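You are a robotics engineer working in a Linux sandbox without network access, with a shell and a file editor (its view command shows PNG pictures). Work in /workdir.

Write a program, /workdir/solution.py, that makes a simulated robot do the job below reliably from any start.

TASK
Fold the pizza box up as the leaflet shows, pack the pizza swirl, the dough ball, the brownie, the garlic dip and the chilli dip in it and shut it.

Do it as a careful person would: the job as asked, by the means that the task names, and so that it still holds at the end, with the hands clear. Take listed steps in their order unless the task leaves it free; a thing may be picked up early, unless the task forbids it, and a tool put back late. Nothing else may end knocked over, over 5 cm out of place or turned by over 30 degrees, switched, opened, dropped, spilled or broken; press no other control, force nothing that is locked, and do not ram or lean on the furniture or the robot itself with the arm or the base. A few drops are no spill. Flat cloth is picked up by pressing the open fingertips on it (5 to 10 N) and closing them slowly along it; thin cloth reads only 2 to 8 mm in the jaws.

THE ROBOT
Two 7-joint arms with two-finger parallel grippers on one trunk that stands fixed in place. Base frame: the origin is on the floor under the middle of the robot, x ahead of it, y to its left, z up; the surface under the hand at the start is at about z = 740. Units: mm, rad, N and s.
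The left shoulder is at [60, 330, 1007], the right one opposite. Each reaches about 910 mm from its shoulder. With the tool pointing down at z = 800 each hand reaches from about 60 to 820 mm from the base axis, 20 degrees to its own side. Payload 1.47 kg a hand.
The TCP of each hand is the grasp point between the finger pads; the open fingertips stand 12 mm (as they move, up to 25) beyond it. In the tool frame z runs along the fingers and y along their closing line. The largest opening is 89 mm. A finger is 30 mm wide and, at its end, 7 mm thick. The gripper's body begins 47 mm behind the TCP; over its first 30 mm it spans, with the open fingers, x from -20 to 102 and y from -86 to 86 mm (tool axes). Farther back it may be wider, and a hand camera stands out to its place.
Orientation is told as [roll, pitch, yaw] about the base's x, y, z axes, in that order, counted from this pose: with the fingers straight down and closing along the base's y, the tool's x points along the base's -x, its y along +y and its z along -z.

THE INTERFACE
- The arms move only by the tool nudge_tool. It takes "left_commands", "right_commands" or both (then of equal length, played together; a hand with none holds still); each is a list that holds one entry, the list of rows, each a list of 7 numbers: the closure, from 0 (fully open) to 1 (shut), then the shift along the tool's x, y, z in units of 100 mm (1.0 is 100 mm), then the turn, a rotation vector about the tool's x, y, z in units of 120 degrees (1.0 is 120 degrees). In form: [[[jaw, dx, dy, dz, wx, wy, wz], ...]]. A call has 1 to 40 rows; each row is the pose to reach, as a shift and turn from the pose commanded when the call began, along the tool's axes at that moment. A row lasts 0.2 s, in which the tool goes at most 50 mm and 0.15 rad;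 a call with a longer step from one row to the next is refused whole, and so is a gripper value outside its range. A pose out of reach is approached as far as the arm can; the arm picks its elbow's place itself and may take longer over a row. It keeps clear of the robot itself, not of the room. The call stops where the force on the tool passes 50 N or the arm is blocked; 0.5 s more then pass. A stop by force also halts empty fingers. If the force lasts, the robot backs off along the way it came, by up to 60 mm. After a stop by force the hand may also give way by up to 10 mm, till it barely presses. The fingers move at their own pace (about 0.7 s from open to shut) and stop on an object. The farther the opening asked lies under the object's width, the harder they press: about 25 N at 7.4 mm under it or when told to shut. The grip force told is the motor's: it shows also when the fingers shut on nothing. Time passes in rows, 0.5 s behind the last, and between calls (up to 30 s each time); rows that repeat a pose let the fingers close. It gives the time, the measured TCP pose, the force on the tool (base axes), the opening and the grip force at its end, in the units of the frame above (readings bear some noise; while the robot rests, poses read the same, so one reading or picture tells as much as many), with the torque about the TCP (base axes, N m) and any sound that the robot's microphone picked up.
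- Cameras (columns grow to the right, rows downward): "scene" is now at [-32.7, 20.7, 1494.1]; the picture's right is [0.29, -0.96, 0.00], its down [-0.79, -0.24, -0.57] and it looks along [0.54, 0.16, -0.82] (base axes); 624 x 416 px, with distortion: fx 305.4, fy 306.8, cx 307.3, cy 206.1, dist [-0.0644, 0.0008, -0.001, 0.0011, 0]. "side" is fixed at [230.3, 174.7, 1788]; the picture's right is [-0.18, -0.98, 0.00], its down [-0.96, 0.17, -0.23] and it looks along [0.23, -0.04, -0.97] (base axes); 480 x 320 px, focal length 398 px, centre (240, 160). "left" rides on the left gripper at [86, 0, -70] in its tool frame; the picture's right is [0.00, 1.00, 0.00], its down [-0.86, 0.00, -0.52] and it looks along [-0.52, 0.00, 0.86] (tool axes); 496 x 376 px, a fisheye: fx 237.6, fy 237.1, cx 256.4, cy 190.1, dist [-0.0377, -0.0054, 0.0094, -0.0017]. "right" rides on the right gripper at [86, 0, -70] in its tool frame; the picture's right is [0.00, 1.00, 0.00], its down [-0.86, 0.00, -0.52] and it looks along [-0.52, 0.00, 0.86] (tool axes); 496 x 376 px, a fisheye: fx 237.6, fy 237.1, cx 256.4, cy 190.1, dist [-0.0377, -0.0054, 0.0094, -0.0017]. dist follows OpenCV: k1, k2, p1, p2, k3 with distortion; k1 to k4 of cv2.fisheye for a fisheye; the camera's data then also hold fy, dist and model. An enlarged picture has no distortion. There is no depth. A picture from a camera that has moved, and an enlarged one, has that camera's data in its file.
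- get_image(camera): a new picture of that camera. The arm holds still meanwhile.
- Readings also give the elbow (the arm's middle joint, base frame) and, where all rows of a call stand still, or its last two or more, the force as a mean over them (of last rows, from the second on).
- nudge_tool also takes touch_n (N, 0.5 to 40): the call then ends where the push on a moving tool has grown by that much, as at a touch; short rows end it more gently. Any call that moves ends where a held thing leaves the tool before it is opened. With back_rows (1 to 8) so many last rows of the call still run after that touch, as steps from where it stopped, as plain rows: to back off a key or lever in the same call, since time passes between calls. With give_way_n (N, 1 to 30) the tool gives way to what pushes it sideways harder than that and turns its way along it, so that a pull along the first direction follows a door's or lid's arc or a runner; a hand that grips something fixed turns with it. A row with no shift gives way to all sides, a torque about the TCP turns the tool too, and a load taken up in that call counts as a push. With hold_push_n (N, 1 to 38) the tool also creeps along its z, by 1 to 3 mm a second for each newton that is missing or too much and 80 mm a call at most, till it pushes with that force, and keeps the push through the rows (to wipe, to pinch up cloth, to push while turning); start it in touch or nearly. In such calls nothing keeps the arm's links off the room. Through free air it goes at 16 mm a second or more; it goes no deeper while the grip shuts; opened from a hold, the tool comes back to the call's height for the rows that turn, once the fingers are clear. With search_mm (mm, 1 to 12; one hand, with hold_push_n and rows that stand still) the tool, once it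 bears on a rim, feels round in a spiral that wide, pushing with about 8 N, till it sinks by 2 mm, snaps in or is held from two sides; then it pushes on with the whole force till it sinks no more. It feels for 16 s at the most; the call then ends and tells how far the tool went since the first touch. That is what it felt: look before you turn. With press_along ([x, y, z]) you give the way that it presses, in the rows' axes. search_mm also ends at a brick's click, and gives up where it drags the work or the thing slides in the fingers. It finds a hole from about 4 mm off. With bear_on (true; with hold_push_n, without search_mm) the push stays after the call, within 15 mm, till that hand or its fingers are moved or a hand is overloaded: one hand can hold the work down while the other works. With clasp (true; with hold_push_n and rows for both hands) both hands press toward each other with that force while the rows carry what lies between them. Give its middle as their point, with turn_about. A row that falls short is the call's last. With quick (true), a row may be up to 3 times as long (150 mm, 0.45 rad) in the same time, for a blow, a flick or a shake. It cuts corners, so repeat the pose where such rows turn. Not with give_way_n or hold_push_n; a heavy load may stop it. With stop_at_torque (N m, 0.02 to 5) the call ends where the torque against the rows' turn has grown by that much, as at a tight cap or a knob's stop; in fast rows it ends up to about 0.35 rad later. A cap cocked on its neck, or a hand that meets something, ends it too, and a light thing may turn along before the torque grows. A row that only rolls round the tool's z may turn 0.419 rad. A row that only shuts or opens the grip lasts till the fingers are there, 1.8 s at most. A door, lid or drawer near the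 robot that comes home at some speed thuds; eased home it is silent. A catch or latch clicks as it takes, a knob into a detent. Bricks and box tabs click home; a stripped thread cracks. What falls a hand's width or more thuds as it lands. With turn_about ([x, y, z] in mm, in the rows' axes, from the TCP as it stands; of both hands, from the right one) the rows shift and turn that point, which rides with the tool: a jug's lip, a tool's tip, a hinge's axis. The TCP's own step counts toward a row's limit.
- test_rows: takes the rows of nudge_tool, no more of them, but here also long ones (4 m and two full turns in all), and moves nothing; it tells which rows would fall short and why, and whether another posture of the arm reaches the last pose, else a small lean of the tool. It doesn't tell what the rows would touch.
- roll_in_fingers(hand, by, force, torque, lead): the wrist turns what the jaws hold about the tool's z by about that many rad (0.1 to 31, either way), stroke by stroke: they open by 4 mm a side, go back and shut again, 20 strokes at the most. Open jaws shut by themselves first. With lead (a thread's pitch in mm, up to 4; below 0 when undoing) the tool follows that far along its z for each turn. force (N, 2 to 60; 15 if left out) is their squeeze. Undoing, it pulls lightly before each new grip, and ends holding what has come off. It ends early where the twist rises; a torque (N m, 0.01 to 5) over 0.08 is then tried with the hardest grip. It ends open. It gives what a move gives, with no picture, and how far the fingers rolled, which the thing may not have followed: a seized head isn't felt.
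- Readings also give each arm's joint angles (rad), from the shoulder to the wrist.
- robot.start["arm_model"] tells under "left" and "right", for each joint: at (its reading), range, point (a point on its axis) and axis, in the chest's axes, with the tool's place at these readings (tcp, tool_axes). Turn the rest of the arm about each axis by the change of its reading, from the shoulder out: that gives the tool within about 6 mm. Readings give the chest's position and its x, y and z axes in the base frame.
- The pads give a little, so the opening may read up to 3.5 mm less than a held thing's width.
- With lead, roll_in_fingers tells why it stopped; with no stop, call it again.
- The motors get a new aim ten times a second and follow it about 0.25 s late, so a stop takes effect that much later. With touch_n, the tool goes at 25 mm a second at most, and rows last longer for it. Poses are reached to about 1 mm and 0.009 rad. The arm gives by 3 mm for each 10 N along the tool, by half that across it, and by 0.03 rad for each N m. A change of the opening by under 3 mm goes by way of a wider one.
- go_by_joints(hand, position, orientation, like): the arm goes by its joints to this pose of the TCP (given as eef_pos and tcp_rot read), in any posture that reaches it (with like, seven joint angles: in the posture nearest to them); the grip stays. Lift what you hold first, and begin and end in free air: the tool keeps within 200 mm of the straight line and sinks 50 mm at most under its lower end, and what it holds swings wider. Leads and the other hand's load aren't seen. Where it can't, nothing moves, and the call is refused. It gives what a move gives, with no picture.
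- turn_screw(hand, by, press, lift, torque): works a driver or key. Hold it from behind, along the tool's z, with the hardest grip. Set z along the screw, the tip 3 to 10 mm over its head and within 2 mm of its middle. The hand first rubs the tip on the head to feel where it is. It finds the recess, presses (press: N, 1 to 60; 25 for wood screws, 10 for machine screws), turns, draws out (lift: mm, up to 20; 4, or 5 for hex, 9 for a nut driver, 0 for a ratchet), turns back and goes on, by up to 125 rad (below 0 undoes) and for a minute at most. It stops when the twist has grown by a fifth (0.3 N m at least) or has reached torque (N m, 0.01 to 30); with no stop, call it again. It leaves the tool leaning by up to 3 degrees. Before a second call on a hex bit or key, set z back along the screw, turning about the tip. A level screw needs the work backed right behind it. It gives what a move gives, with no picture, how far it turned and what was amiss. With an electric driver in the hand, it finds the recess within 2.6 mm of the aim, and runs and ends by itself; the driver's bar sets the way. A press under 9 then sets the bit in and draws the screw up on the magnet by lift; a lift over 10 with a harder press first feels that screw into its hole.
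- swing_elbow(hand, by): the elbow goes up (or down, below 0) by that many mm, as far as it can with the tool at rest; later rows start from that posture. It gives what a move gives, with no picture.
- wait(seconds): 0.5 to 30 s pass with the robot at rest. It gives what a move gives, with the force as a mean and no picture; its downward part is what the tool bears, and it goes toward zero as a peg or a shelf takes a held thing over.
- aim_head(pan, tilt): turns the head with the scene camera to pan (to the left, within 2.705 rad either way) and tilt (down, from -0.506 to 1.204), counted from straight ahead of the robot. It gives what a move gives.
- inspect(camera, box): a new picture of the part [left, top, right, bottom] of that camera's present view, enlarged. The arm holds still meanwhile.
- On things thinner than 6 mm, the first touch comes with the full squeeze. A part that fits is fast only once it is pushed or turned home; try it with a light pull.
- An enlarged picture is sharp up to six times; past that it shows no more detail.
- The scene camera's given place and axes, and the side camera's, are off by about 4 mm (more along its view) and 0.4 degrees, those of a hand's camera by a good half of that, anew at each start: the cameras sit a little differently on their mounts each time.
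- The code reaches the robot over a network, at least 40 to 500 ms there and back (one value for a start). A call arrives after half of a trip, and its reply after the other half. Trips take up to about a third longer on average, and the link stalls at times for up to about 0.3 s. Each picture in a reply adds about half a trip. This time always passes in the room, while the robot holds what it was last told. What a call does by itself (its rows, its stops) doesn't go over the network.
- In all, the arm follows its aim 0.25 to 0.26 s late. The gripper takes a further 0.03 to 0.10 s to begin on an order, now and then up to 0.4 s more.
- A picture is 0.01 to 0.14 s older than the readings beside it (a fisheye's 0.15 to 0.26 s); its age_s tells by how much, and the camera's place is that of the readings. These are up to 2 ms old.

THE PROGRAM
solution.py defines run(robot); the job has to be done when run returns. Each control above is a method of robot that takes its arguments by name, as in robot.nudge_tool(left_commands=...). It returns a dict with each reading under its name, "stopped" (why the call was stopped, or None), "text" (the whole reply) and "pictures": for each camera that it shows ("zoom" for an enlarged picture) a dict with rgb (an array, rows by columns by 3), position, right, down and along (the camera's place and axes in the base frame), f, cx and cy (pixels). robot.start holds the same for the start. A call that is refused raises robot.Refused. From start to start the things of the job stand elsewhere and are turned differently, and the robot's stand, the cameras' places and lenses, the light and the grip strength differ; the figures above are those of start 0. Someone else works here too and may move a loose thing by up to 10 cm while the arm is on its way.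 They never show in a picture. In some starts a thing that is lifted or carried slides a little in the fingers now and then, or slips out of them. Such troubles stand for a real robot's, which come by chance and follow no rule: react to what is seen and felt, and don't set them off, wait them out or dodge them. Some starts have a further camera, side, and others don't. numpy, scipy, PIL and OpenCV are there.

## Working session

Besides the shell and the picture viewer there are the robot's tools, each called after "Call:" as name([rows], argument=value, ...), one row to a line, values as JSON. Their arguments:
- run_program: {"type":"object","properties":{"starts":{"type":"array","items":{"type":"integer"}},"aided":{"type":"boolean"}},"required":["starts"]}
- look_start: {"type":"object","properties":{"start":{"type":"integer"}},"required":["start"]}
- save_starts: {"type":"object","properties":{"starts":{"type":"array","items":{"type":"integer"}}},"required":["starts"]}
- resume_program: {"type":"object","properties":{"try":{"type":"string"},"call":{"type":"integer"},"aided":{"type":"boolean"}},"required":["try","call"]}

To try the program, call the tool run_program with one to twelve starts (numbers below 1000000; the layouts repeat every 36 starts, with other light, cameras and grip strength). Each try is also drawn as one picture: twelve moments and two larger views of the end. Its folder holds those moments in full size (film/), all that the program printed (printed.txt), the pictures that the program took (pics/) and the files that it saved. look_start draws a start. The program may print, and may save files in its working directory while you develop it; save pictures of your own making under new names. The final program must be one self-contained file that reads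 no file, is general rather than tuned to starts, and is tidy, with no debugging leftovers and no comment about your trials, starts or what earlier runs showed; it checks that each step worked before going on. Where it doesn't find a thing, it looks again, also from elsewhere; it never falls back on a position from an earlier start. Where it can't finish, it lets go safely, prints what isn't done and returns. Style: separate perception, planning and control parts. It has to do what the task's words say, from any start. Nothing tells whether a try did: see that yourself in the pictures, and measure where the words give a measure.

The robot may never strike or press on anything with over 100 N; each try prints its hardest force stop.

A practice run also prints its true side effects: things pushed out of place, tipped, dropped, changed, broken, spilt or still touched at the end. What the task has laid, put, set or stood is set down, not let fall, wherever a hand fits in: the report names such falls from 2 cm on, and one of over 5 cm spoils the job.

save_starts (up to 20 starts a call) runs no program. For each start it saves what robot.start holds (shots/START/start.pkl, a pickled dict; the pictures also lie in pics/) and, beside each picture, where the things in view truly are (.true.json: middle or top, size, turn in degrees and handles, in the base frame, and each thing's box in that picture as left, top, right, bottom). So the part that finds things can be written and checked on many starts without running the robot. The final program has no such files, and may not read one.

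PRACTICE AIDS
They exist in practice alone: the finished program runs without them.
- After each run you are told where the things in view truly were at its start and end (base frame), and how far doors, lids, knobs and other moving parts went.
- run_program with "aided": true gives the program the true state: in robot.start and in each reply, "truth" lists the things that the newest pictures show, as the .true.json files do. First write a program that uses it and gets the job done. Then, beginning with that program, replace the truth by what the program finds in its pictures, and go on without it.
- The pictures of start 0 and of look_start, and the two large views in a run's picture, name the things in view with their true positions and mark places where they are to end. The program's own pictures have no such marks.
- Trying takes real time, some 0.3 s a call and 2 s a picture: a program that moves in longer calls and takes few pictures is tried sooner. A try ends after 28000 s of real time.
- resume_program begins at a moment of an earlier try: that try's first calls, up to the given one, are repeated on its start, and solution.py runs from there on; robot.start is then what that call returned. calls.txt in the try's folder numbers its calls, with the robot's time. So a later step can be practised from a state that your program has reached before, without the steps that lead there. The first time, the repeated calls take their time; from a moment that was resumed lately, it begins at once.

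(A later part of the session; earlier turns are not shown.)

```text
FAILED call 43 Trouble('stopped in row 7 (left hand): the force on the tool passed its limit at 50 N (the readings are from after the stop); the commanded pose is now the measured one') @ perform:1946 > perform:1450 > park_cloths:1555 > draw_cloth:1305 > move:1166 k3=2 Fw=1 Nw=1

start 19: the program ran to its end; ended at 961 s after 552 calls; force stops 1, the hardest at 50 N; side effects: none; picture: runs/072_start19/film.png
truly, at the start (base frame, mm): pizza box middle [617.0, 192.0, 741.0], turned 179.0 degrees; pizza swirl middle [450.0, 495.0, 761.0], turned 93.0 degrees; pizza box inside top [617.0, 190.0, 743.0], turned 179.0 degrees; dough ball middle [545.0, 499.0, 764.0], turned 133.0 degrees; brownie middle [640.0, 504.0, 760.0], turned 101.0 degrees; garlic dip middle [493.0, 575.0, 762.0], turned -87.0 degrees; chilli dip middle [589.0, 579.0, 762.0], turned -67.0 degrees; pizza box right back ear middle [498.0, 70.0, 741.0], turned to 0.0 degrees (shut 90.0, open 0.0); pizza box right lid wing middle [507.0, -52.0, 741.0], turned to 0.0 degrees (shut 90.0, open 0.0); pizza box right side middle [499.0, 193.0, 741.0], turned to 0.0 degrees (shut 90.0, open 0.0); pizza box back wall middle [616.0, 68.0, 741.0], turned to -0.0 degrees (shut 90.0, open 0.0); pizza box lid middle [615.0, -50.0, 741.0], turned to 0.0 degrees (shut 90.0, open 0.0); white serving board middle [543.0, 539.0, 745.0], turned -87.0 degrees; pizza box right front ear middle [501.0, 315.0, 741.0], turned to -0.0 degrees (shut 90.0, open 0.0); pizza box inner wall middle [619.0, 374.0, 741.0], turned to -0.0 degrees (shut 90.0, open 0.0); pizza box lid flap middle [614.0, -163.0, 741.0], turned to 0.0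 degrees (shut 90.0, open 0.0)
truly, at the end (base frame, mm): pizza box middle [421.0, 213.0, 741.0], turned 172.0 degrees; pizza swirl middle [446.0, 173.0, 754.0], turned 62.0 degrees; pizza box inside top [421.0, 211.0, 743.0], turned 172.0 degrees; dough ball middle [381.0, 180.0, 757.0], turned 106.0 degrees; brownie middle [430.0, 243.0, 753.0], turned 82.0 degrees; garlic dip middle [375.0, 254.0, 755.0], turned -127.0 degrees; chilli dip middle [480.0, 239.0, 755.0], turned -31.0 degrees; pizza box wall top middle [434.0, 305.0, 795.0], turned to 90.5 degrees (shut 90.0, open 0.0); pizza box front wall middle [435.0, 309.0, 768.0], turned to 89.5 degrees (shut 90.0, open 0.0); pizza box inner wall middle [434.0, 301.0, 768.0], turned to 88.8 degrees (shut 90.0, open 0.0); pizza box lid flap middle [433.0, 297.0, 766.0], turned to 85.5 degrees (shut 90.0, open 0.0); pizza box left front ear middle [496.0, 296.0, 768.0], turned to 89.6 degrees (shut 90.0, open 0.0); pizza box right front ear middle [373.0, 314.0, 768.0], turned to 89.6 degrees (shut 90.0, open 0.0); pizza box back wall middle [408.0, 116.0, 768.0], turned to 87.8 degrees (shut 90.0, open 0.0); pizza box right back ear middle [347.0, 129.0, 768.0], turned to 89.5 degrees (shut 90.0, open 0.0); pizza box left back ear middle [470.0, 111.0, 768.0], turned to 89.5 degrees (shut 90.0, open 0.0)
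truly, parts that move: pizza box right back ear turns from 90 (shut) to 0 (open) degrees: 0 at the start, -59.8 to 156.9 on the way, 89.5 at the end; pizza box right lid wing turns from 90 (shut) to 0 (open) degrees: 0 at the start, 0 to 163.8 on the way, 95 at the end; pizza box right side turns from 90 (shut) to 0 (open) degrees: 0 at the start, 0 to 155.3 on the way, 90.1 at the end; pizza box back wall turns from 90 (shut) to 0 (open) degrees: -0 at the start, -0.1 to 90.5 on the way, 87.8 at the end; pizza box lid turns from 90 (shut) to 0 (open) degrees: 0 at the start, -0.2 to 94.3 on the way, 94.3 at the end; pizza box right front ear turns from 90 (shut) to 0 (open) degrees: -0 at the start, -59.8 to 154 on the way, 89.6 at the end; pizza box inner wall turns from 90 (shut) to 0 (open) degrees: -0 at the start, -0 to 108.7 on the way, 88.8 at the end; pizza box lid flap turns from 90 (shut) to 0 (open) degrees: 0 at the start, 0 to 107.3 on the way, 85.5 at the end
put the cloth back: stopped in row 35 (right hand): the force on the tool passed its limit at 
fold up the front wall: the inner wall's edge is not on the pad
pack the garlic dip: the garlic dip is not between the fingers
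END t=961 Fs=90 Ns=90 Ffe=90 Nfe=90 Fbe=90 Nbe=90 f1=90 f2=90 f3=89 k1=88 k2=94 k3=86 Fw=94 Nw=95

start 27: the program ran to its end; ended at 82 s after 51 calls; force stops 2, the hardest at 50 N; side effects: none; picture: runs/072_start27/film.png
truly, at the start (base frame, mm): pizza box middle [468.0, 181.0, 742.0], turned -155.0 degrees; pizza swirl middle [454.0, 508.0, 761.0], turned 90.0 degrees; pizza box inside top [469.0, 179.0, 743.0], turned -155.0 degrees; dough ball middle [549.0, 508.0, 764.0], turned 130.0 degrees; brownie middle [644.0, 509.0, 760.0], turned 98.0 degrees; garlic dip middle [501.0, 586.0, 762.0], turned -90.0 degrees; chilli dip middle [597.0, 587.0, 762.0], turned -70.0 degrees; pizza box right back ear middle [413.0, 20.0, 742.0], turned to 0.0 degrees (shut 90.0, open 0.0); pizza box right side middle [361.0, 131.0, 742.0], turned to -0.0 degrees (shut 90.0, open 0.0); pizza box back wall middle [521.0, 69.0, 742.0], turned to -0.0 degrees (shut 90.0, open 0.0); pizza box right lid wing middle [474.0, -87.0, 742.0], turned to -0.0 degrees (shut 90.0, open 0.0); pizza box inner wall middle [391.0, 346.0, 742.0], turned to -0.0 degrees (shut 90.0, open 0.0); pizza box right front ear middle [310.0, 242.0, 742.0], turned to 0.0 degrees (shut 90.0, open 0.0); white serving board middle [549.0, 548.0, 745.0], turned -90.0 degrees; pizza box wall top middle [403.0, 319.0, 742.0], turned to -0.0 degrees (shut 90.0, open 0.0); pizza box lid middle [571.0, -38.0, 742.0], turned to 0.5 degrees (shut 90.0, open 0.0)
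truly, at the end (base frame, mm): pizza box middle [467.0, 182.0, 742.0], turned -155.0 degrees; pizza swirl middle [454.0, 508.0, 761.0], turned 90.0 degrees; pizza box inside top [468.0, 181.0, 743.0], turned -155.0 degrees; dough ball middle [549.0, 508.0, 764.0], turned 130.0 degrees; brownie middle [644.0, 509.0, 760.0], turned 98.0 degrees; garlic dip middle [501.0, 586.0, 762.0], turned -90.0 degrees; chilli dip middle [597.0, 587.0, 762.0], turned -70.0 degrees; pizza box back wall middle [520.0, 71.0, 742.0], turned to 0.1 degrees (shut 90.0, open 0.0); pizza box lid middle [570.0, -36.0, 743.0], turned to 0.5 degrees (shut 90.0, open 0.0); pizza box right back ear middle [413.0, 21.0, 742.0], turned to 0.2 degrees (shut 90.0, open 0.0); pizza box left back ear middle [626.0, 122.0, 742.0], turned to 0.2 degrees (shut 90.0, open 0.0); pizza box right lid wing middle [474.0, -85.0, 743.0], turned to 0.8 degrees (shut 90.0, open 0.0); pizza box left lid wing middle [669.0, 7.0, 743.0], turned to 1.1 degrees (shut 90.0, open 0.0); red-striped towel middle [591.0, -220.0, 757.0]; pizza box lid flap middle [618.0, -139.0, 745.0], turned to 2.4 degrees (shut 90.0, open 0.0); pizza box right side middle [360.0, 132.0, 742.0], turned to 0.0 degrees (shut 90.0, open 0.0)
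truly, parts that move: pizza box right back ear turns from 90 (shut) to 0 (open) degrees: 0 at the start, 0 to 0.2 on the way, 0.2 at the end; pizza box right side turns from 90 (shut) to 0 (open) degrees: -0 at the start, -0 to -0 on the way, 0 at the end; pizza box back wall turns from 90 (shut) to 0 (open) degrees: -0 at the start, -0.1 to 0.1 on the way, 0.1 at the end; pizza box right lid wing turns from 90 (shut) to 0 (open) degrees: -0 at the start, -0 to 0.8 on the way, 0.8 at the end; pizza box inner wall turns from 90 (shut) to 0 (open) degrees: -0 at the start, -0 to -0 on the way, -0 at the end; pizza box right front ear turns from 90 (shut) to 0 (open) degrees: 0 at the start, 0 to 0 on the way, 0 at the end; pizza box wall top turns from 90 (shut) to 0 (open) degrees: -0 at the start, -0 to -0 on the way, -0 at the end; pizza box lid turns from 90 (shut) to 0 (open) degrees: 0.5 at the start, 0.1 to 0.5 on the way, 0.5 at the end
get the cloth off the blank: stopped in row 7 (left hand): the force on the tool passed its li
FAILED call 44 Trouble('stopped in row 5 (left hand): the force on the tool passed its limit at 50 N (the readings are from after the stop); the commanded pose is now the measured one') @ perform:1946 > perform:1450 > park_cloths:1555 > draw_cloth:1305 > move:1166 k3=2 Fw=1 Nw=1

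start 25: the program ran to its end; ended at 250 s after 193 calls; force stops 0; side effects: none; picture: runs/072_start25/film.png
truly, at the start (base frame, mm): pizza box middle [652.0, 48.0, 741.0], turned 146.0 degrees; pizza swirl middle [769.0, 455.0, 761.0], turned -79.0 degrees; pizza box inside top [651.0, 47.0, 743.0], turned 146.0 degrees; dough ball middle [676.0, 436.0, 764.0], turned -39.0 degrees; brownie middle [583.0, 418.0, 760.0], turned -71.0 degrees; garlic dip middle [738.0, 369.0, 762.0], turned 101.0 degrees; chilli dip middle [644.0, 350.0, 762.0], turned 121.0 degrees; pizza box right back ear middle [485.0, 14.0, 741.0], turned to 0.0 degrees (shut 90.0, open 0.0); pizza box back wall middle [582.0, -53.0, 741.0], turned to -0.0 degrees (shut 90.0, open 0.0); pizza box right lid wing middle [425.0, -93.0, 741.0], turned to 0.0 degrees (shut 90.0, open 0.0); pizza box right side middle [554.0, 115.0, 741.0], turned to 0.0 degrees (shut 90.0, open 0.0); pizza box lid middle [516.0, -151.0, 741.0], turned to -0.0 degrees (shut 90.0, open 0.0); pizza box left back ear middle [680.0, -119.0, 741.0], turned to 0.0 degrees (shut 90.0, open 0.0); pizza box left lid wing middle [603.0, -215.0, 741.0], turned to 0.0 degrees (shut 90.0, open 0.0); pizza box lid flap middle [452.0, -244.0, 741.0], turned to 0.0 degrees (shut 90.0, open 0.0); pizza box left side middle [749.0, -18.0, 741.0], turned to -0.0 degrees (shut 90.0, open 0.0)
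truly, at the end (base frame, mm): pizza box middle [481.0, 136.0, 741.0], turned -177.0 degrees; pizza swirl middle [773.0, 467.0, 761.0], turned -89.0 degrees; pizza box inside top [481.0, 135.0, 743.0], turned -177.0 degrees; dough ball middle [678.0, 466.0, 764.0], turned -49.0 degrees; brownie middle [583.0, 464.0, 760.0], turned -81.0 degrees; garlic dip middle [727.0, 389.0, 762.0], turned 91.0 degrees; chilli dip middle [632.0, 387.0, 762.0], turned 111.0 degrees; pizza box left side middle [599.0, 143.0, 742.0], turned to 0.2 degrees (shut 90.0, open 0.0); pizza box right side middle [363.0, 130.0, 742.0], turned to 0.2 degrees (shut 90.0, open 0.0); pizza box back wall middle [487.0, 13.0, 741.0], turned to -0.0 degrees (shut 90.0, open 0.0); pizza box left front ear middle [592.0, 265.0, 742.0], turned to 0.1 degrees (shut 90.0, open 0.0); pizza box front wall middle [474.0, 259.0, 742.0], turned to 0.0 degrees (shut 90.0, open 0.0); pizza box right back ear middle [369.0, 8.0, 742.0], turned to 0.1 degrees (shut 90.0, open 0.0); pizza box left back ear middle [605.0, 20.0, 742.0], turned to 0.0 degrees (shut 90.0, open 0.0); pizza box right front ear middle [356.0, 252.0, 742.0], turned to 0.1 degrees (shut 90.0, open 0.0); pizza box wall top middle [472.0, 289.0, 742.0], turned to 0.0 degrees (shut 90.0, open 0.0)
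truly, parts that move: pizza box right back ear turns from 90 (shut) to 0 (open) degrees: 0 at the start, 0 to 0.1 on the way, 0.1 at the end; pizza box back wall turns from 90 (shut) to 0 (open) degrees: -0 at the start, -0 to 0.3 on the way, -0 at the end; pizza box right lid wing turns from 90 (shut) to 0 (open) degrees: 0 at the start, 0 to 0.2 on the way, 0.2 at the end; pizza box right side turns from 90 (shut) to 0 (open) degrees: 0 at the start, 0 to 0.2 on the way, 0.2 at the end; pizza box lid turns from 90 (shut) to 0 (open) degrees: -0 at the start, -0 to -0 on the way, 0 at the end; pizza box left back ear turns from 90 (shut) to 0 (open) degrees: 0 at the start, 0 to 0.2 on the way, 0 at the end; pizza box left lid wing turns from 90 (shut) to 0 (open) degrees: 0 at the start, 0 to 0.2 on the way, 0.2 at the end; pizza box lid flap turns from 90 (shut) to 0 (open) degrees: 0 at the start, 0 to 0 on the way, 0 at the end
fold up the far side: right hand out of reach, approached as far as the arm can: row 17 (row 1
fold up the far side: the pad does not get to the far side's edge
fold up the far side: the pad does not get to the far side's edge
fold up the far side: the pad does not get to the far side's edge
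FAILED call 187 Trouble("the far side's edge is not on the pad") @ perform:1946 > perform:1450 > fold:1619 > lift:1611

start 7: the program ran to its end; ended at 899 s after 480 calls; force stops 0; side effects: none; picture: runs/072_start7/film.png
truly, at the start (base frame, mm): pizza box middle [382.0, 185.0, 741.0], turned -177.0 degrees; pizza swirl middle [353.0, 442.0, 761.0], turned 89.0 degrees; pizza box inside top [382.0, 183.0, 743.0], turned -177.0 degrees; dough ball middle [448.0, 440.0, 764.0], turned 129.0 degrees; brownie middle [543.0, 438.0, 760.0], turned 97.0 degrees; garlic dip middle [402.0, 519.0, 762.0], turned -91.0 degrees; chilli dip middle [498.0, 517.0, 762.0], turned -71.0 degrees; pizza box left back ear middle [506.0, 68.0, 741.0], turned to 0.0 degrees (shut 90.0, open 0.0); pizza box back wall middle [388.0, 61.0, 741.0], turned to -0.0 degrees (shut 90.0, open 0.0); pizza box left lid wing middle [501.0, -55.0, 741.0], turned to 0.0 degrees (shut 90.0, open 0.0); pizza box lid middle [393.0, -56.0, 741.0], turned to 0.0 degrees (shut 90.0, open 0.0); pizza box left side middle [500.0, 190.0, 741.0], turned to 0.0 degrees (shut 90.0, open 0.0); white serving board middle [449.0, 480.0, 745.0], turned -91.0 degrees; pizza box right back ear middle [270.0, 57.0, 741.0], turned to 0.0 degrees (shut 90.0, open 0.0); pizza box right lid wing middle [286.0, -65.0, 741.0], turned to 0.0 degrees (shut 90.0, open 0.0); pizza box inner wall middle [374.0, 367.0, 741.0], turned to -0.0 degrees (shut 90.0, open 0.0)
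truly, at the end (base frame, mm): pizza box middle [441.0, 165.0, 741.0], turned 174.0 degrees; pizza swirl middle [470.0, 124.0, 754.0], turned 61.0 degrees; pizza box inside top [441.0, 163.0, 743.0], turned 174.0 degrees; dough ball middle [405.0, 130.0, 757.0], turned 94.0 degrees; brownie middle [446.0, 196.0, 753.0], turned 84.0 degrees; garlic dip middle [393.0, 203.0, 755.0], turned -57.0 degrees; chilli dip middle [494.0, 191.0, 755.0], turned -111.0 degrees; pizza box wall top middle [451.0, 258.0, 795.0], turned to 83.9 degrees (shut 90.0, open 0.0); pizza box front wall middle [451.0, 261.0, 768.0], turned to 89.5 degrees (shut 90.0, open 0.0); pizza box inner wall middle [451.0, 254.0, 769.0], turned to 95.3 degrees (shut 90.0, open 0.0); pizza box lid flap middle [450.0, 250.0, 767.0], turned to 85.8 degrees (shut 90.0, open 0.0); pizza box left front ear middle [513.0, 251.0, 768.0], turned to 89.6 degrees (shut 90.0, open 0.0); pizza box right front ear middle [389.0, 265.0, 768.0], turned to 89.6 degrees (shut 90.0, open 0.0); pizza box back wall middle [430.0, 68.0, 768.0], turned to 87.7 degrees (shut 90.0, open 0.0); pizza box right back ear middle [368.0, 79.0, 768.0], turned to 89.7 degrees (shut 90.0, open 0.0); pizza box left back ear middle [492.0, 65.0, 768.0], turned to 89.7 degrees (shut 90.0, open 0.0)
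truly, parts that move: pizza box left back ear turns from 90 (shut) to 0 (open) degrees: 0 at the start, -64.8 to 153.7 on the way, 89.7 at the end; pizza box back wall turns from 90 (shut) to 0 (open) degrees: -0 at the start, -0.1 to 90.5 on the way, 87.7 at the end; pizza box left lid wing turns from 90 (shut) to 0 (open) degrees: 0 at the start, 0 to 161.2 on the way, 93.7 at the end; pizza box lid turns from 90 (shut) to 0 (open) degrees: 0 at the start, -0.2 to 93.9 on the way, 93.9 at the end; pizza box left side turns from 90 (shut) to 0 (open) degrees: 0 at the start, 0 to 156.7 on the way, 89 at the end; pizza box right back ear turns from 90 (shut) to 0 (open) degrees: 0 at the start, -60.6 to 154.9 on the way, 89.7 at the end; pizza box right lid wing turns from 90 (shut) to 0 (open) degrees: 0 at the start, 0 to 164.3 on the way, 95.6 at the end; pizza box inner wall turns from 90 (shut) to 0 (open) degrees: -0 at the start, -0 to 118.9 on the way, 95.3 at the end
pack the dough ball: the fingers came down on the dough ball
END t=898 Fs=89 Ns=89 Ffe=90 Nfe=90 Fbe=90 Nbe=90 f1=90 f2=84 f3=95 k1=88 k2=94 k3=86 Fw=94 Nw=96

start 34: the program ran to its end; ended at 788 s after 458 calls; force stops 0; side effects: none; picture: runs/072_start34/film.png
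truly, at the start (base frame, mm): pizza box middle [552.0, 252.0, 741.0], turned 155.0 degrees; pizza swirl middle [553.0, 646.0, 761.0], turned -87.0 degrees; pizza box inside top [551.0, 250.0, 743.0], turned 155.0 degrees; dough ball middle [458.0, 641.0, 764.0], turned -47.0 degrees; brownie middle [363.0, 637.0, 760.0], turned -79.0 degrees; garlic dip middle [510.0, 566.0, 762.0], turned 93.0 degrees; chilli dip middle [414.0, 561.0, 762.0], turned 113.0 degrees; pizza box lid middle [451.0, 32.0, 741.0], turned to 0.0 degrees (shut 90.0, open 0.0); white serving board middle [460.0, 601.0, 745.0], turned 93.0 degrees; pizza box right front ear middle [495.0, 412.0, 741.0], turned to -0.0 degrees (shut 90.0, open 0.0); pizza box left lid wing middle [548.0, -16.0, 741.0], turned to 0.0 degrees (shut 90.0, open 0.0); pizza box lid flap middle [404.0, -71.0, 741.0], turned to 0.0 degrees (shut 90.0, open 0.0); pizza box right lid wing middle [352.0, 74.0, 741.0], turned to 0.0 degrees (shut 90.0, open 0.0); pizza box back wall middle [500.0, 139.0, 741.0], turned to -0.0 degrees (shut 90.0, open 0.0); pizza box left back ear middle [608.0, 91.0, 741.0], turned to 0.0 degrees (shut 90.0, open 0.0); pizza box right side middle [444.0, 301.0, 741.0], turned to 0.0 degrees (shut 90.0, open 0.0)
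truly, at the end (base frame, mm): pizza box middle [422.0, 259.0, 741.0], turned 172.0 degrees; pizza swirl middle [453.0, 219.0, 754.0], turned -38.0 degrees; pizza box inside top [422.0, 257.0, 743.0], turned 172.0 degrees; dough ball middle [384.0, 228.0, 757.0], turned -3.0 degrees; brownie middle [357.0, 635.0, 760.0], turned -81.0 degrees; garlic dip middle [510.0, 566.0, 762.0], turned 93.0 degrees; chilli dip middle [414.0, 561.0, 762.0], turned 113.0 degrees; pizza box lid flap middle [378.0, -55.0, 860.0], turned to 50.3 degrees (shut 90.0, open 0.0); white serving board middle [460.0, 601.0, 745.0], turned 93.0 degrees; yellow cloth middle [418.0, -254.0, 760.0]; pizza box lid middle [390.0, 32.0, 800.0], turned to 3.2 degrees (shut 90.0, open 0.0); pizza box right lid wing middle [307.0, 49.0, 821.0], turned to 95.8 degrees (shut 90.0, open 0.0); pizza box left lid wing middle [476.0, 26.0, 821.0], turned to 94.7 degrees (shut 90.0, open 0.0); pizza box right front ear middle [374.0, 360.0, 768.0], turned to 89.6 degrees (shut 90.0, open 0.0); pizza box wall top middle [435.0, 351.0, 795.0], turned to 87.0 degrees (shut 90.0, open 0.0); pizza box front wall middle [436.0, 354.0, 768.0], turned to 89.5 degrees (shut 90.0, open 0.0)
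truly, parts that move: pizza box lid turns from 90 (shut) to 0 (open) degrees: 0 at the start, -0.2 to 21.3 on the way, 3.2 at the end; pizza box right front ear turns from 90 (shut) to 0 (open) degrees: -0 at the start, -54.4 to 150.9 on the way, 89.6 at the end; pizza box left lid wing turns from 90 (shut) to 0 (open) degrees: 0 at the start, 0 to 162 on the way, 94.7 at the end; pizza box lid flap turns from 90 (shut) to 0 (open) degrees: 0 at the start, 0 to 96 on the way, 50.3 at the end; pizza box right lid wing turns from 90 (shut) to 0 (open) degrees: 0 at the start, 0 to 163.8 on the way, 95.8 at the end; pizza box back wall turns from 90 (shut) to 0 (open) degrees: -0 at the start, -0.1 to 22.1 on the way, 21.9 at the end; pizza box left back ear turns from 90 (shut) to 0 (open) degrees: 0 at the start, -66.2 to 154.7 on the way, 89 at the end; pizza box right side turns from 90 (shut) to 0 (open) degrees: 0 at the start, 0 to 153.5 on the way, 90.1 at the end
pack the brownie: the brownie is not between the fingers
pack the brownie: the brownie is not between the fingers
pack the brownie: the brownie is not between the fingers
pack the brownie: the brownie is not between the fingers
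FAILED call 454 Trouble('the brownie is not between the fingers') @ perform:1946 > perform:1450 > pack:1772 > pick:1757 Fs=90 Ns=90 Ffe=90 Nfe=90 Fbe=89 Nbe=90 f1=90 f2=87 f3=92 k1=22 k2=3 k3=50 Fw=95 Nw=96

start 0: the program ran to its end; ended at 537 s after 307 calls; force stops 0; side effects: none; picture: runs/072_start0/film.png
truly, at the start (base frame, mm): pizza box middle [399.0, 62.0, 741.0], turned 172.0 degrees; pizza swirl middle [441.0, 377.0, 761.0], turned 86.0 degrees; pizza box inside top [399.0, 61.0, 743.0], turned 172.0 degrees; dough ball middle [535.0, 371.0, 764.0], turned 126.0 degrees; brownie middle [630.0, 364.0, 760.0], turned 94.0 degrees; garlic dip middle [492.0, 452.0, 762.0], turned -94.0 degrees; chilli dip middle [588.0, 445.0, 762.0], turned -74.0 degrees; pizza box left side middle [516.0, 45.0, 741.0], turned to 0.0 degrees (shut 90.0, open 0.0); pizza box front wall middle [418.0, 184.0, 741.0], turned to -0.0 degrees (shut 90.0, open 0.0); pizza box left front ear middle [534.0, 166.0, 741.0], turned to -0.0 degrees (shut 90.0, open 0.0); pizza box wall top middle [422.0, 214.0, 741.0], turned to -0.0 degrees (shut 90.0, open 0.0); pizza box back wall middle [381.0, -59.0, 741.0], turned to -0.0 degrees (shut 90.0, open 0.0); pizza box left back ear middle [498.0, -76.0, 741.0], turned to 0.0 degrees (shut 90.0, open 0.0); pizza box inner wall middle [426.0, 243.0, 741.0], turned to -0.0 degrees (shut 90.0, open 0.0); pizza box right side middle [283.0, 80.0, 741.0], turned to 0.0 degrees (shut 90.0, open 0.0); pizza box right front ear middle [301.0, 201.0, 741.0], turned to -0.0 degrees (shut 90.0, open 0.0)
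truly, at the end (base frame, mm): pizza box middle [446.0, 108.0, 741.0], turned 175.0 degrees; pizza swirl middle [441.0, 377.0, 761.0], turned 86.0 degrees; pizza box inside top [446.0, 106.0, 743.0], turned 175.0 degrees; dough ball middle [535.0, 371.0, 764.0], turned 126.0 degrees; brownie middle [630.0, 364.0, 760.0], turned 94.0 degrees; garlic dip middle [492.0, 452.0, 762.0], turned -94.0 degrees; chilli dip middle [588.0, 445.0, 762.0], turned -74.0 degrees; pizza box wall top middle [454.0, 201.0, 795.0], turned to 79.4 degrees (shut 90.0, open 0.0); pizza box left front ear middle [516.0, 196.0, 768.0], turned to 89.6 degrees (shut 90.0, open 0.0); pizza box inner wall middle [453.0, 197.0, 770.0], turned to 99.7 degrees (shut 90.0, open 0.0); pizza box front wall middle [454.0, 205.0, 768.0], turned to 89.6 degrees (shut 90.0, open 0.0); pizza box right side middle [355.0, 116.0, 768.0], turned to 89.9 degrees (shut 90.0, open 0.0); pizza box right front ear middle [392.0, 206.0, 768.0], turned to 89.6 degrees (shut 90.0, open 0.0); pizza box left side middle [537.0, 100.0, 768.0], turned to 90.0 degrees (shut 90.0, open 0.0); pizza box right back ear middle [376.0, 21.0, 768.0], turned to 90.9 degrees (shut 90.0, open 0.0); pizza box left back ear middle [500.0, 9.0, 768.0], turned to 89.1 degrees (shut 90.0, open 0.0)
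truly, parts that move: pizza box left side turns from 90 (shut) to 0 (open) degrees: 0 at the start, 0 to 158 on the way, 90 at the end; pizza box front wall turns from 90 (shut) to 0 (open) degrees: -0 at the start, -0.1 to 90.5 on the way, 89.6 at the end; pizza box left front ear turns from 90 (shut) to 0 (open) degrees: -0 at the start, -67.9 to 155.2 on the way, 89.6 at the end; pizza box wall top turns from 90 (shut) to 0 (open) degrees: -0 at the start, -0 to 97.8 on the way, 79.4 at the end; pizza box back wall turns from 90 (shut) to 0 (open) degrees: -0 at the start, -0 to 0.5 on the way, 0.1 at the end; pizza box left back ear turns from 90 (shut) to 0 (open) degrees: 0 at the start, -67.8 to 152 on the way, 89.1 at the end; pizza box inner wall turns from 90 (shut) to 0 (open) degrees: -0 at the start, -0 to 109.2 on the way, 99.7 at the end; pizza box right side turns from 90 (shut) to 0 (open) degrees: 0 at the start, 0 to 154.1 on the way, 89.9 at the end
lock the front wall over the ears: right hand out of reach, approached as far as the arm can: 
lock the front wall over the ears: right hand out of reach, approached as far as the arm can: 
lock the front wall over the ears: right hand out of reach, approached as far as the arm can: 
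lock the front wall over the ears: right hand out of reach, approached as far as the arm can: 
FAILED call 301 OutOfReach('right hand out of reach, approached as far as the arm can: row 9 (row 9: the arm would meet the other arm; short by 6.0 mm and 0.087 rad)') @ perform:1946 > perform:1450 > lock_front:1664 > travel:1222 > move:1173 > check_arrival:1185 Fs=90 Ns=90 Ffe=90 Nfe=90 Fbe=89 Nbe=91 f1=90 f2=80 f3=101

start 1: the program ran to its end; ended at 801 s after 452 calls; force stops 0; side effects: none; picture: runs/072_start1/film.png
truly, at the start (base frame, mm): pizza box middle [437.0, 176.0, 741.0], turned 177.0 degrees; pizza swirl middle [548.0, 581.0, 761.0], turned -82.0 degrees; pizza box inside top [436.0, 174.0, 743.0], turned 177.0 degrees; dough ball middle [454.0, 567.0, 764.0], turned -42.0 degrees; brownie middle [360.0, 554.0, 760.0], turned -74.0 degrees; garlic dip middle [513.0, 497.0, 762.0], turned 98.0 degrees; chilli dip middle [418.0, 483.0, 762.0], turned 118.0 degrees; pizza box back wall middle [430.0, 53.0, 741.0], turned to -0.0 degrees (shut 90.0, open 0.0); pizza box left back ear middle [548.0, 47.0, 741.0], turned to 0.0 degrees (shut 90.0, open 0.0); pizza box lid middle [424.0, -65.0, 741.0], turned to 0.0 degrees (shut 90.0, open 0.0); pizza box left lid wing middle [532.0, -74.0, 741.0], turned to 0.0 degrees (shut 90.0, open 0.0); pizza box right back ear middle [312.0, 59.0, 741.0], turned to 0.0 degrees (shut 90.0, open 0.0); pizza box right lid wing middle [316.0, -63.0, 741.0], turned to 0.0 degrees (shut 90.0, open 0.0); pizza box left side middle [555.0, 170.0, 741.0], turned to 0.0 degrees (shut 90.0, open 0.0); white serving board middle [460.0, 528.0, 745.0], turned 98.0 degrees; pizza box lid flap middle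 [419.0, -178.0, 741.0], turned to 0.0 degrees (shut 90.0, open 0.0)
truly, at the end (base frame, mm): pizza box middle [417.0, 217.0, 741.0], turned 177.0 degrees; pizza swirl middle [453.0, 178.0, 754.0], turned -44.0 degrees; pizza box inside top [417.0, 216.0, 743.0], turned 177.0 degrees; dough ball middle [381.0, 182.0, 757.0], turned -76.0 degrees; brownie middle [422.0, 251.0, 753.0], turned -93.0 degrees; garlic dip middle [367.0, 253.0, 755.0], turned 75.0 degrees; chilli dip middle [474.0, 246.0, 755.0], turned 93.0 degrees; pizza box wall top middle [423.0, 311.0, 795.0], turned to 85.2 degrees (shut 90.0, open 0.0); pizza box front wall middle [423.0, 314.0, 768.0], turned to 89.5 degrees (shut 90.0, open 0.0); pizza box inner wall middle [423.0, 307.0, 769.0], turned to 94.0 degrees (shut 90.0, open 0.0); pizza box lid flap middle [422.0, 302.0, 766.0], turned to 85.5 degrees (shut 90.0, open 0.0); pizza box right front ear middle [361.0, 314.0, 768.0], turned to 89.6 degrees (shut 90.0, open 0.0); pizza box left front ear middle [485.0, 307.0, 768.0], turned to 89.6 degrees (shut 90.0, open 0.0); pizza box back wall middle [412.0, 120.0, 768.0], turned to 87.8 degrees (shut 90.0, open 0.0); pizza box left back ear middle [474.0, 121.0, 768.0], turned to 89.7 degrees (shut 90.0, open 0.0); pizza box right back ear middle [350.0, 128.0, 768.0], turned to 89.7 degrees (shut 90.0, open 0.0)
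truly, parts that move: pizza box back wall turns from 90 (shut) to 0 (open) degrees: -0 at the start, -0.1 to 90.5 on the way, 87.8 at the end; pizza box left back ear turns from 90 (shut) to 0 (open) degrees: 0 at the start, -68 to 151.4 on the way, 89.7 at the end; pizza box lid turns from 90 (shut) to 0 (open) degrees: 0 at the start, -0.2 to 94.3 on the way, 94.3 at the end; pizza box left lid wing turns from 90 (shut) to 0 (open) degrees: 0 at the start, 0 to 162.9 on the way, 94.3 at the end; pizza box right back ear turns from 90 (shut) to 0 (open) degrees: 0 at the start, -58.3 to 153.1 on the way, 89.7 at the end; pizza box right lid wing turns from 90 (shut) to 0 (open) degrees: 0 at the start, 0 to 164.7 on the way, 95.3 at the end; pizza box left side turns from 90 (shut) to 0 (open) degrees: 0 at the start, 0 to 157.9 on the way, 89 at the end; pizza box lid flap turns from 90 (shut) to 0 (open) degrees: 0 at the start, 0 to 104.2 on the way, 85.5 at the end
END t=801 Fs=89 Ns=90 Ffe=90 Nfe=90 Fbe=90 Nbe=90 f1=90 f2=85 f3=94 k1=88 k2=94 k3=86 Fw=94 Nw=95

start 3: the program ran to its end; ended at 864 s after 491 calls; force stops 0; side effects: none; picture: runs/072_start3/film.png
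truly, at the start (base frame, mm): pizza box middle [368.0, 184.0, 741.0], turned -176.0 degrees; pizza swirl middle [434.0, 499.0, 761.0], turned 93.0 degrees; pizza box inside top [368.0, 182.0, 743.0], turned -176.0 degrees; dough ball middle [529.0, 503.0, 764.0], turned 133.0 degrees; brownie middle [624.0, 508.0, 760.0], turned 101.0 degrees; garlic dip middle [477.0, 579.0, 762.0], turned -87.0 degrees; chilli dip middle [573.0, 584.0, 762.0], turned -67.0 degrees; pizza box back wall middle [377.0, 61.0, 741.0], turned to -0.0 degrees (shut 90.0, open 0.0); pizza box left back ear middle [495.0, 70.0, 741.0], turned to 0.0 degrees (shut 90.0, open 0.0); pizza box lid middle [385.0, -57.0, 741.0], turned to 0.0 degrees (shut 90.0, open 0.0); pizza box right back ear middle [259.0, 53.0, 741.0], turned to 0.0 degrees (shut 90.0, open 0.0); pizza box left side middle [486.0, 192.0, 741.0], turned to 0.0 degrees (shut 90.0, open 0.0); pizza box left lid wing middle [493.0, -53.0, 741.0], turned to 0.0 degrees (shut 90.0, open 0.0); pizza box right side middle [250.0, 175.0, 741.0], turned to 0.0 degrees (shut 90.0, open 0.0); pizza box right lid wing middle [278.0, -68.0, 741.0], turned to 0.0 degrees (shut 90.0, open 0.0); white serving board middle [527.0, 543.0, 745.0], turned -87.0 degrees
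truly, at the end (base frame, mm): pizza box middle [414.0, 215.0, 741.0], turned 172.0 degrees; pizza swirl middle [444.0, 177.0, 754.0], turned 60.0 degrees; pizza box inside top [413.0, 214.0, 743.0], turned 172.0 degrees; dough ball middle [374.0, 187.0, 757.0], turned 105.0 degrees; brownie middle [421.0, 245.0, 753.0], turned 82.0 degrees; garlic dip middle [362.0, 257.0, 755.0], turned -46.0 degrees; chilli dip middle [472.0, 241.0, 755.0], turned -22.0 degrees; pizza box wall top middle [427.0, 308.0, 795.0], turned to 83.2 degrees (shut 90.0, open 0.0); pizza box front wall middle [428.0, 311.0, 768.0], turned to 89.5 degrees (shut 90.0, open 0.0); pizza box inner wall middle [427.0, 304.0, 769.0], turned to 96.3 degrees (shut 90.0, open 0.0); pizza box lid flap middle [426.0, 300.0, 767.0], turned to 85.6 degrees (shut 90.0, open 0.0); pizza box left front ear middle [489.0, 299.0, 768.0], turned to 89.6 degrees (shut 90.0, open 0.0); pizza box right front ear middle [366.0, 317.0, 768.0], turned to 89.6 degrees (shut 90.0, open 0.0); pizza box back wall middle [400.0, 119.0, 768.0], turned to 87.8 degrees (shut 90.0, open 0.0); pizza box left back ear middle [462.0, 114.0, 768.0], turned to 89.7 degrees (shut 90.0, open 0.0); pizza box right back ear middle [338.0, 132.0, 768.0], turned to 89.7 degrees (shut 90.0, open 0.0)
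truly, parts that move: pizza box back wall turns from 90 (shut) to 0 (open) degrees: -0 at the start, -0.2 to 90.5 on the way, 87.8 at the end; pizza box left back ear turns from 90 (shut) to 0 (open) degrees: 0 at the start, -67.8 to 156.1 on the way, 89.7 at the end; pizza box lid turns from 90 (shut) to 0 (open) degrees: 0 at the start, -0.3 to 93.9 on the way, 93.9 at the end; pizza box right back ear turns from 90 (shut) to 0 (open) degrees: 0 at the start, -51.9 to 153.5 on the way, 89.7 at the end; pizza box left side turns from 90 (shut) to 0 (open) degrees: 0 at the start, 0 to 157.8 on the way, 88.9 at the end; pizza box left lid wing turns from 90 (shut) to 0 (open) degrees: 0 at the start, 0 to 164.3 on the way, 95.4 at the end; pizza box right side turns from 90 (shut) to 0 (open) degrees: 0 at the start, 0 to 152.8 on the way, 88.9 at the end; pizza box right lid wing turns from 90 (shut) to 0 (open) degrees: 0 at the start, 0 to 164.5 on the way, 95.5 at the end
lock the front wall over the ears: the inner wall does not go down
END t=863 Fs=89 Ns=89 Ffe=90 Nfe=90 Fbe=90 Nbe=90 f1=90 f2=83 f3=96 k1=88 k2=94 k3=86 Fw=95 Nw=96

start 4: the program ran to its end; ended at 459 s after 298 calls; force stops 0; side effects: pizza box front is still touched; pizza box inner is still touched; picture: runs/072_start4/film.png
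truly, at the start (base frame, mm): pizza box middle [465.0, 97.0, 741.0], turned 147.0 degrees; pizza swirl middle [481.0, 379.0, 761.0], turned 88.0 degrees; pizza box inside top [464.0, 96.0, 743.0], turned 147.0 degrees; dough ball middle [576.0, 376.0, 764.0], turned 128.0 degrees; brownie middle [671.0, 372.0, 760.0], turned 96.0 degrees; garlic dip middle [531.0, 455.0, 762.0], turned -92.0 degrees; chilli dip middle [627.0, 452.0, 762.0], turned -72.0 degrees; pizza box back wall middle [398.0, -6.0, 741.0], turned to -0.0 degrees (shut 90.0, open 0.0); pizza box left side middle [564.0, 33.0, 741.0], turned to 0.0 degrees (shut 90.0, open 0.0); pizza box left back ear middle [497.0, -70.0, 741.0], turned to 0.0 degrees (shut 90.0, open 0.0); pizza box right side middle [366.0, 162.0, 741.0], turned to 0.0 degrees (shut 90.0, open 0.0); pizza box right back ear middle [299.0, 59.0, 741.0], turned to 0.0 degrees (shut 90.0, open 0.0); pizza box front wall middle [533.0, 200.0, 741.0], turned to -0.0 degrees (shut 90.0, open 0.0); pizza box left front ear middle [631.0, 135.0, 741.0], turned to -0.0 degrees (shut 90.0, open 0.0); pizza box wall top middle [549.0, 225.0, 741.0], turned to -0.0 degrees (shut 90.0, open 0.0); pizza box lid middle [333.0, -105.0, 741.0], turned to -0.0 degrees (shut 90.0, open 0.0)
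truly, at the end (base frame, mm): pizza box middle [446.0, 123.0, 857.0], turned 160.0 degrees; pizza swirl middle [481.0, 379.0, 761.0], turned 88.0 degrees; pizza box inside top [445.0, 121.0, 858.0], turned 160.0 degrees; dough ball middle [576.0, 376.0, 764.0], turned 128.0 degrees; brownie middle [671.0, 372.0, 760.0], turned 96.0 degrees; garlic dip middle [531.0, 455.0, 762.0], turned -92.0 degrees; chilli dip middle [627.0, 452.0, 762.0], turned -72.0 degrees; pizza box left front ear middle [507.0, 187.0, 932.0], turned to 89.5 degrees (shut 90.0, open 0.0); pizza box wall top middle [440.0, 205.0, 930.0], turned to 52.5 degrees (shut 90.0, open 0.0); pizza box inner wall middle [448.0, 196.0, 908.0], turned to 106.1 degrees (shut 90.0, open 0.0); pizza box front wall middle [454.0, 210.0, 906.0], turned to 88.7 degrees (shut 90.0, open 0.0); pizza box left side middle [512.0, 90.0, 919.0], turned to 88.2 degrees (shut 90.0, open 0.0); pizza box right side middle [355.0, 148.0, 841.0], turned to 88.2 degrees (shut 90.0, open 0.0); pizza box right front ear middle [400.0, 227.0, 879.0], turned to 89.5 degrees (shut 90.0, open 0.0); pizza box right back ear middle [359.0, 50.0, 829.0], turned to 87.9 degrees (shut 90.0, open 0.0); pizza box left back ear middle [466.0, 12.0, 883.0], turned to 90.1 degrees (shut 90.0, open 0.0)
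truly, parts that move: pizza box back wall turns from 90 (shut) to 0 (open) degrees: -0 at the start, -0 to 0.3 on the way, 0 at the end; pizza box left side turns from 90 (shut) to 0 (open) degrees: 0 at the start, 0 to 158 on the way, 88.2 at the end; pizza box left back ear turns from 90 (shut) to 0 (open) degrees: 0 at the start, -68.2 to 155.3 on the way, 90.1 at the end; pizza box right side turns from 90 (shut) to 0 (open) degrees: 0 at the start, -0.1 to 154.7 on the way, 88.2 at the end; pizza box right back ear turns from 90 (shut) to 0 (open) degrees: 0 at the start, -57.6 to 150.1 on the way, 87.9 at the end; pizza box front wall turns from 90 (shut) to 0 (open) degrees: -0 at the start, -0.1 to 90.5 on the way, 88.7 at the end; pizza box left front ear turns from 90 (shut) to 0 (open) degrees: -0 at the start, -68.3 to 153.9 on the way, 89.5 at the end; pizza box wall top turns from 90 (shut) to 0 (open) degrees: -0 at the start, -0 to 66.1 on the way, 52.5 at the end
fold up the front wall: stopped in row 5 (left hand): the arm was blocked (forearm on somethin
lock the front wall over the ears: right hand out of reach, approached as far as the arm can: 
lock the front wall over the ears: the box is not where it can be seen
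lock the front wall over the ears: the box is not where it can be seen
lock the front wall over the ears: the box is not where it can be seen
FAILED call 295 Trouble('the box is not where it can be seen') @ perform:1946 > perform:1446 > look:1501 Fs=88 Ns=88 Ffe=90 Nfe=90 Fbe=90 Nbe=88 f1=89 f2=52 f3=106
```

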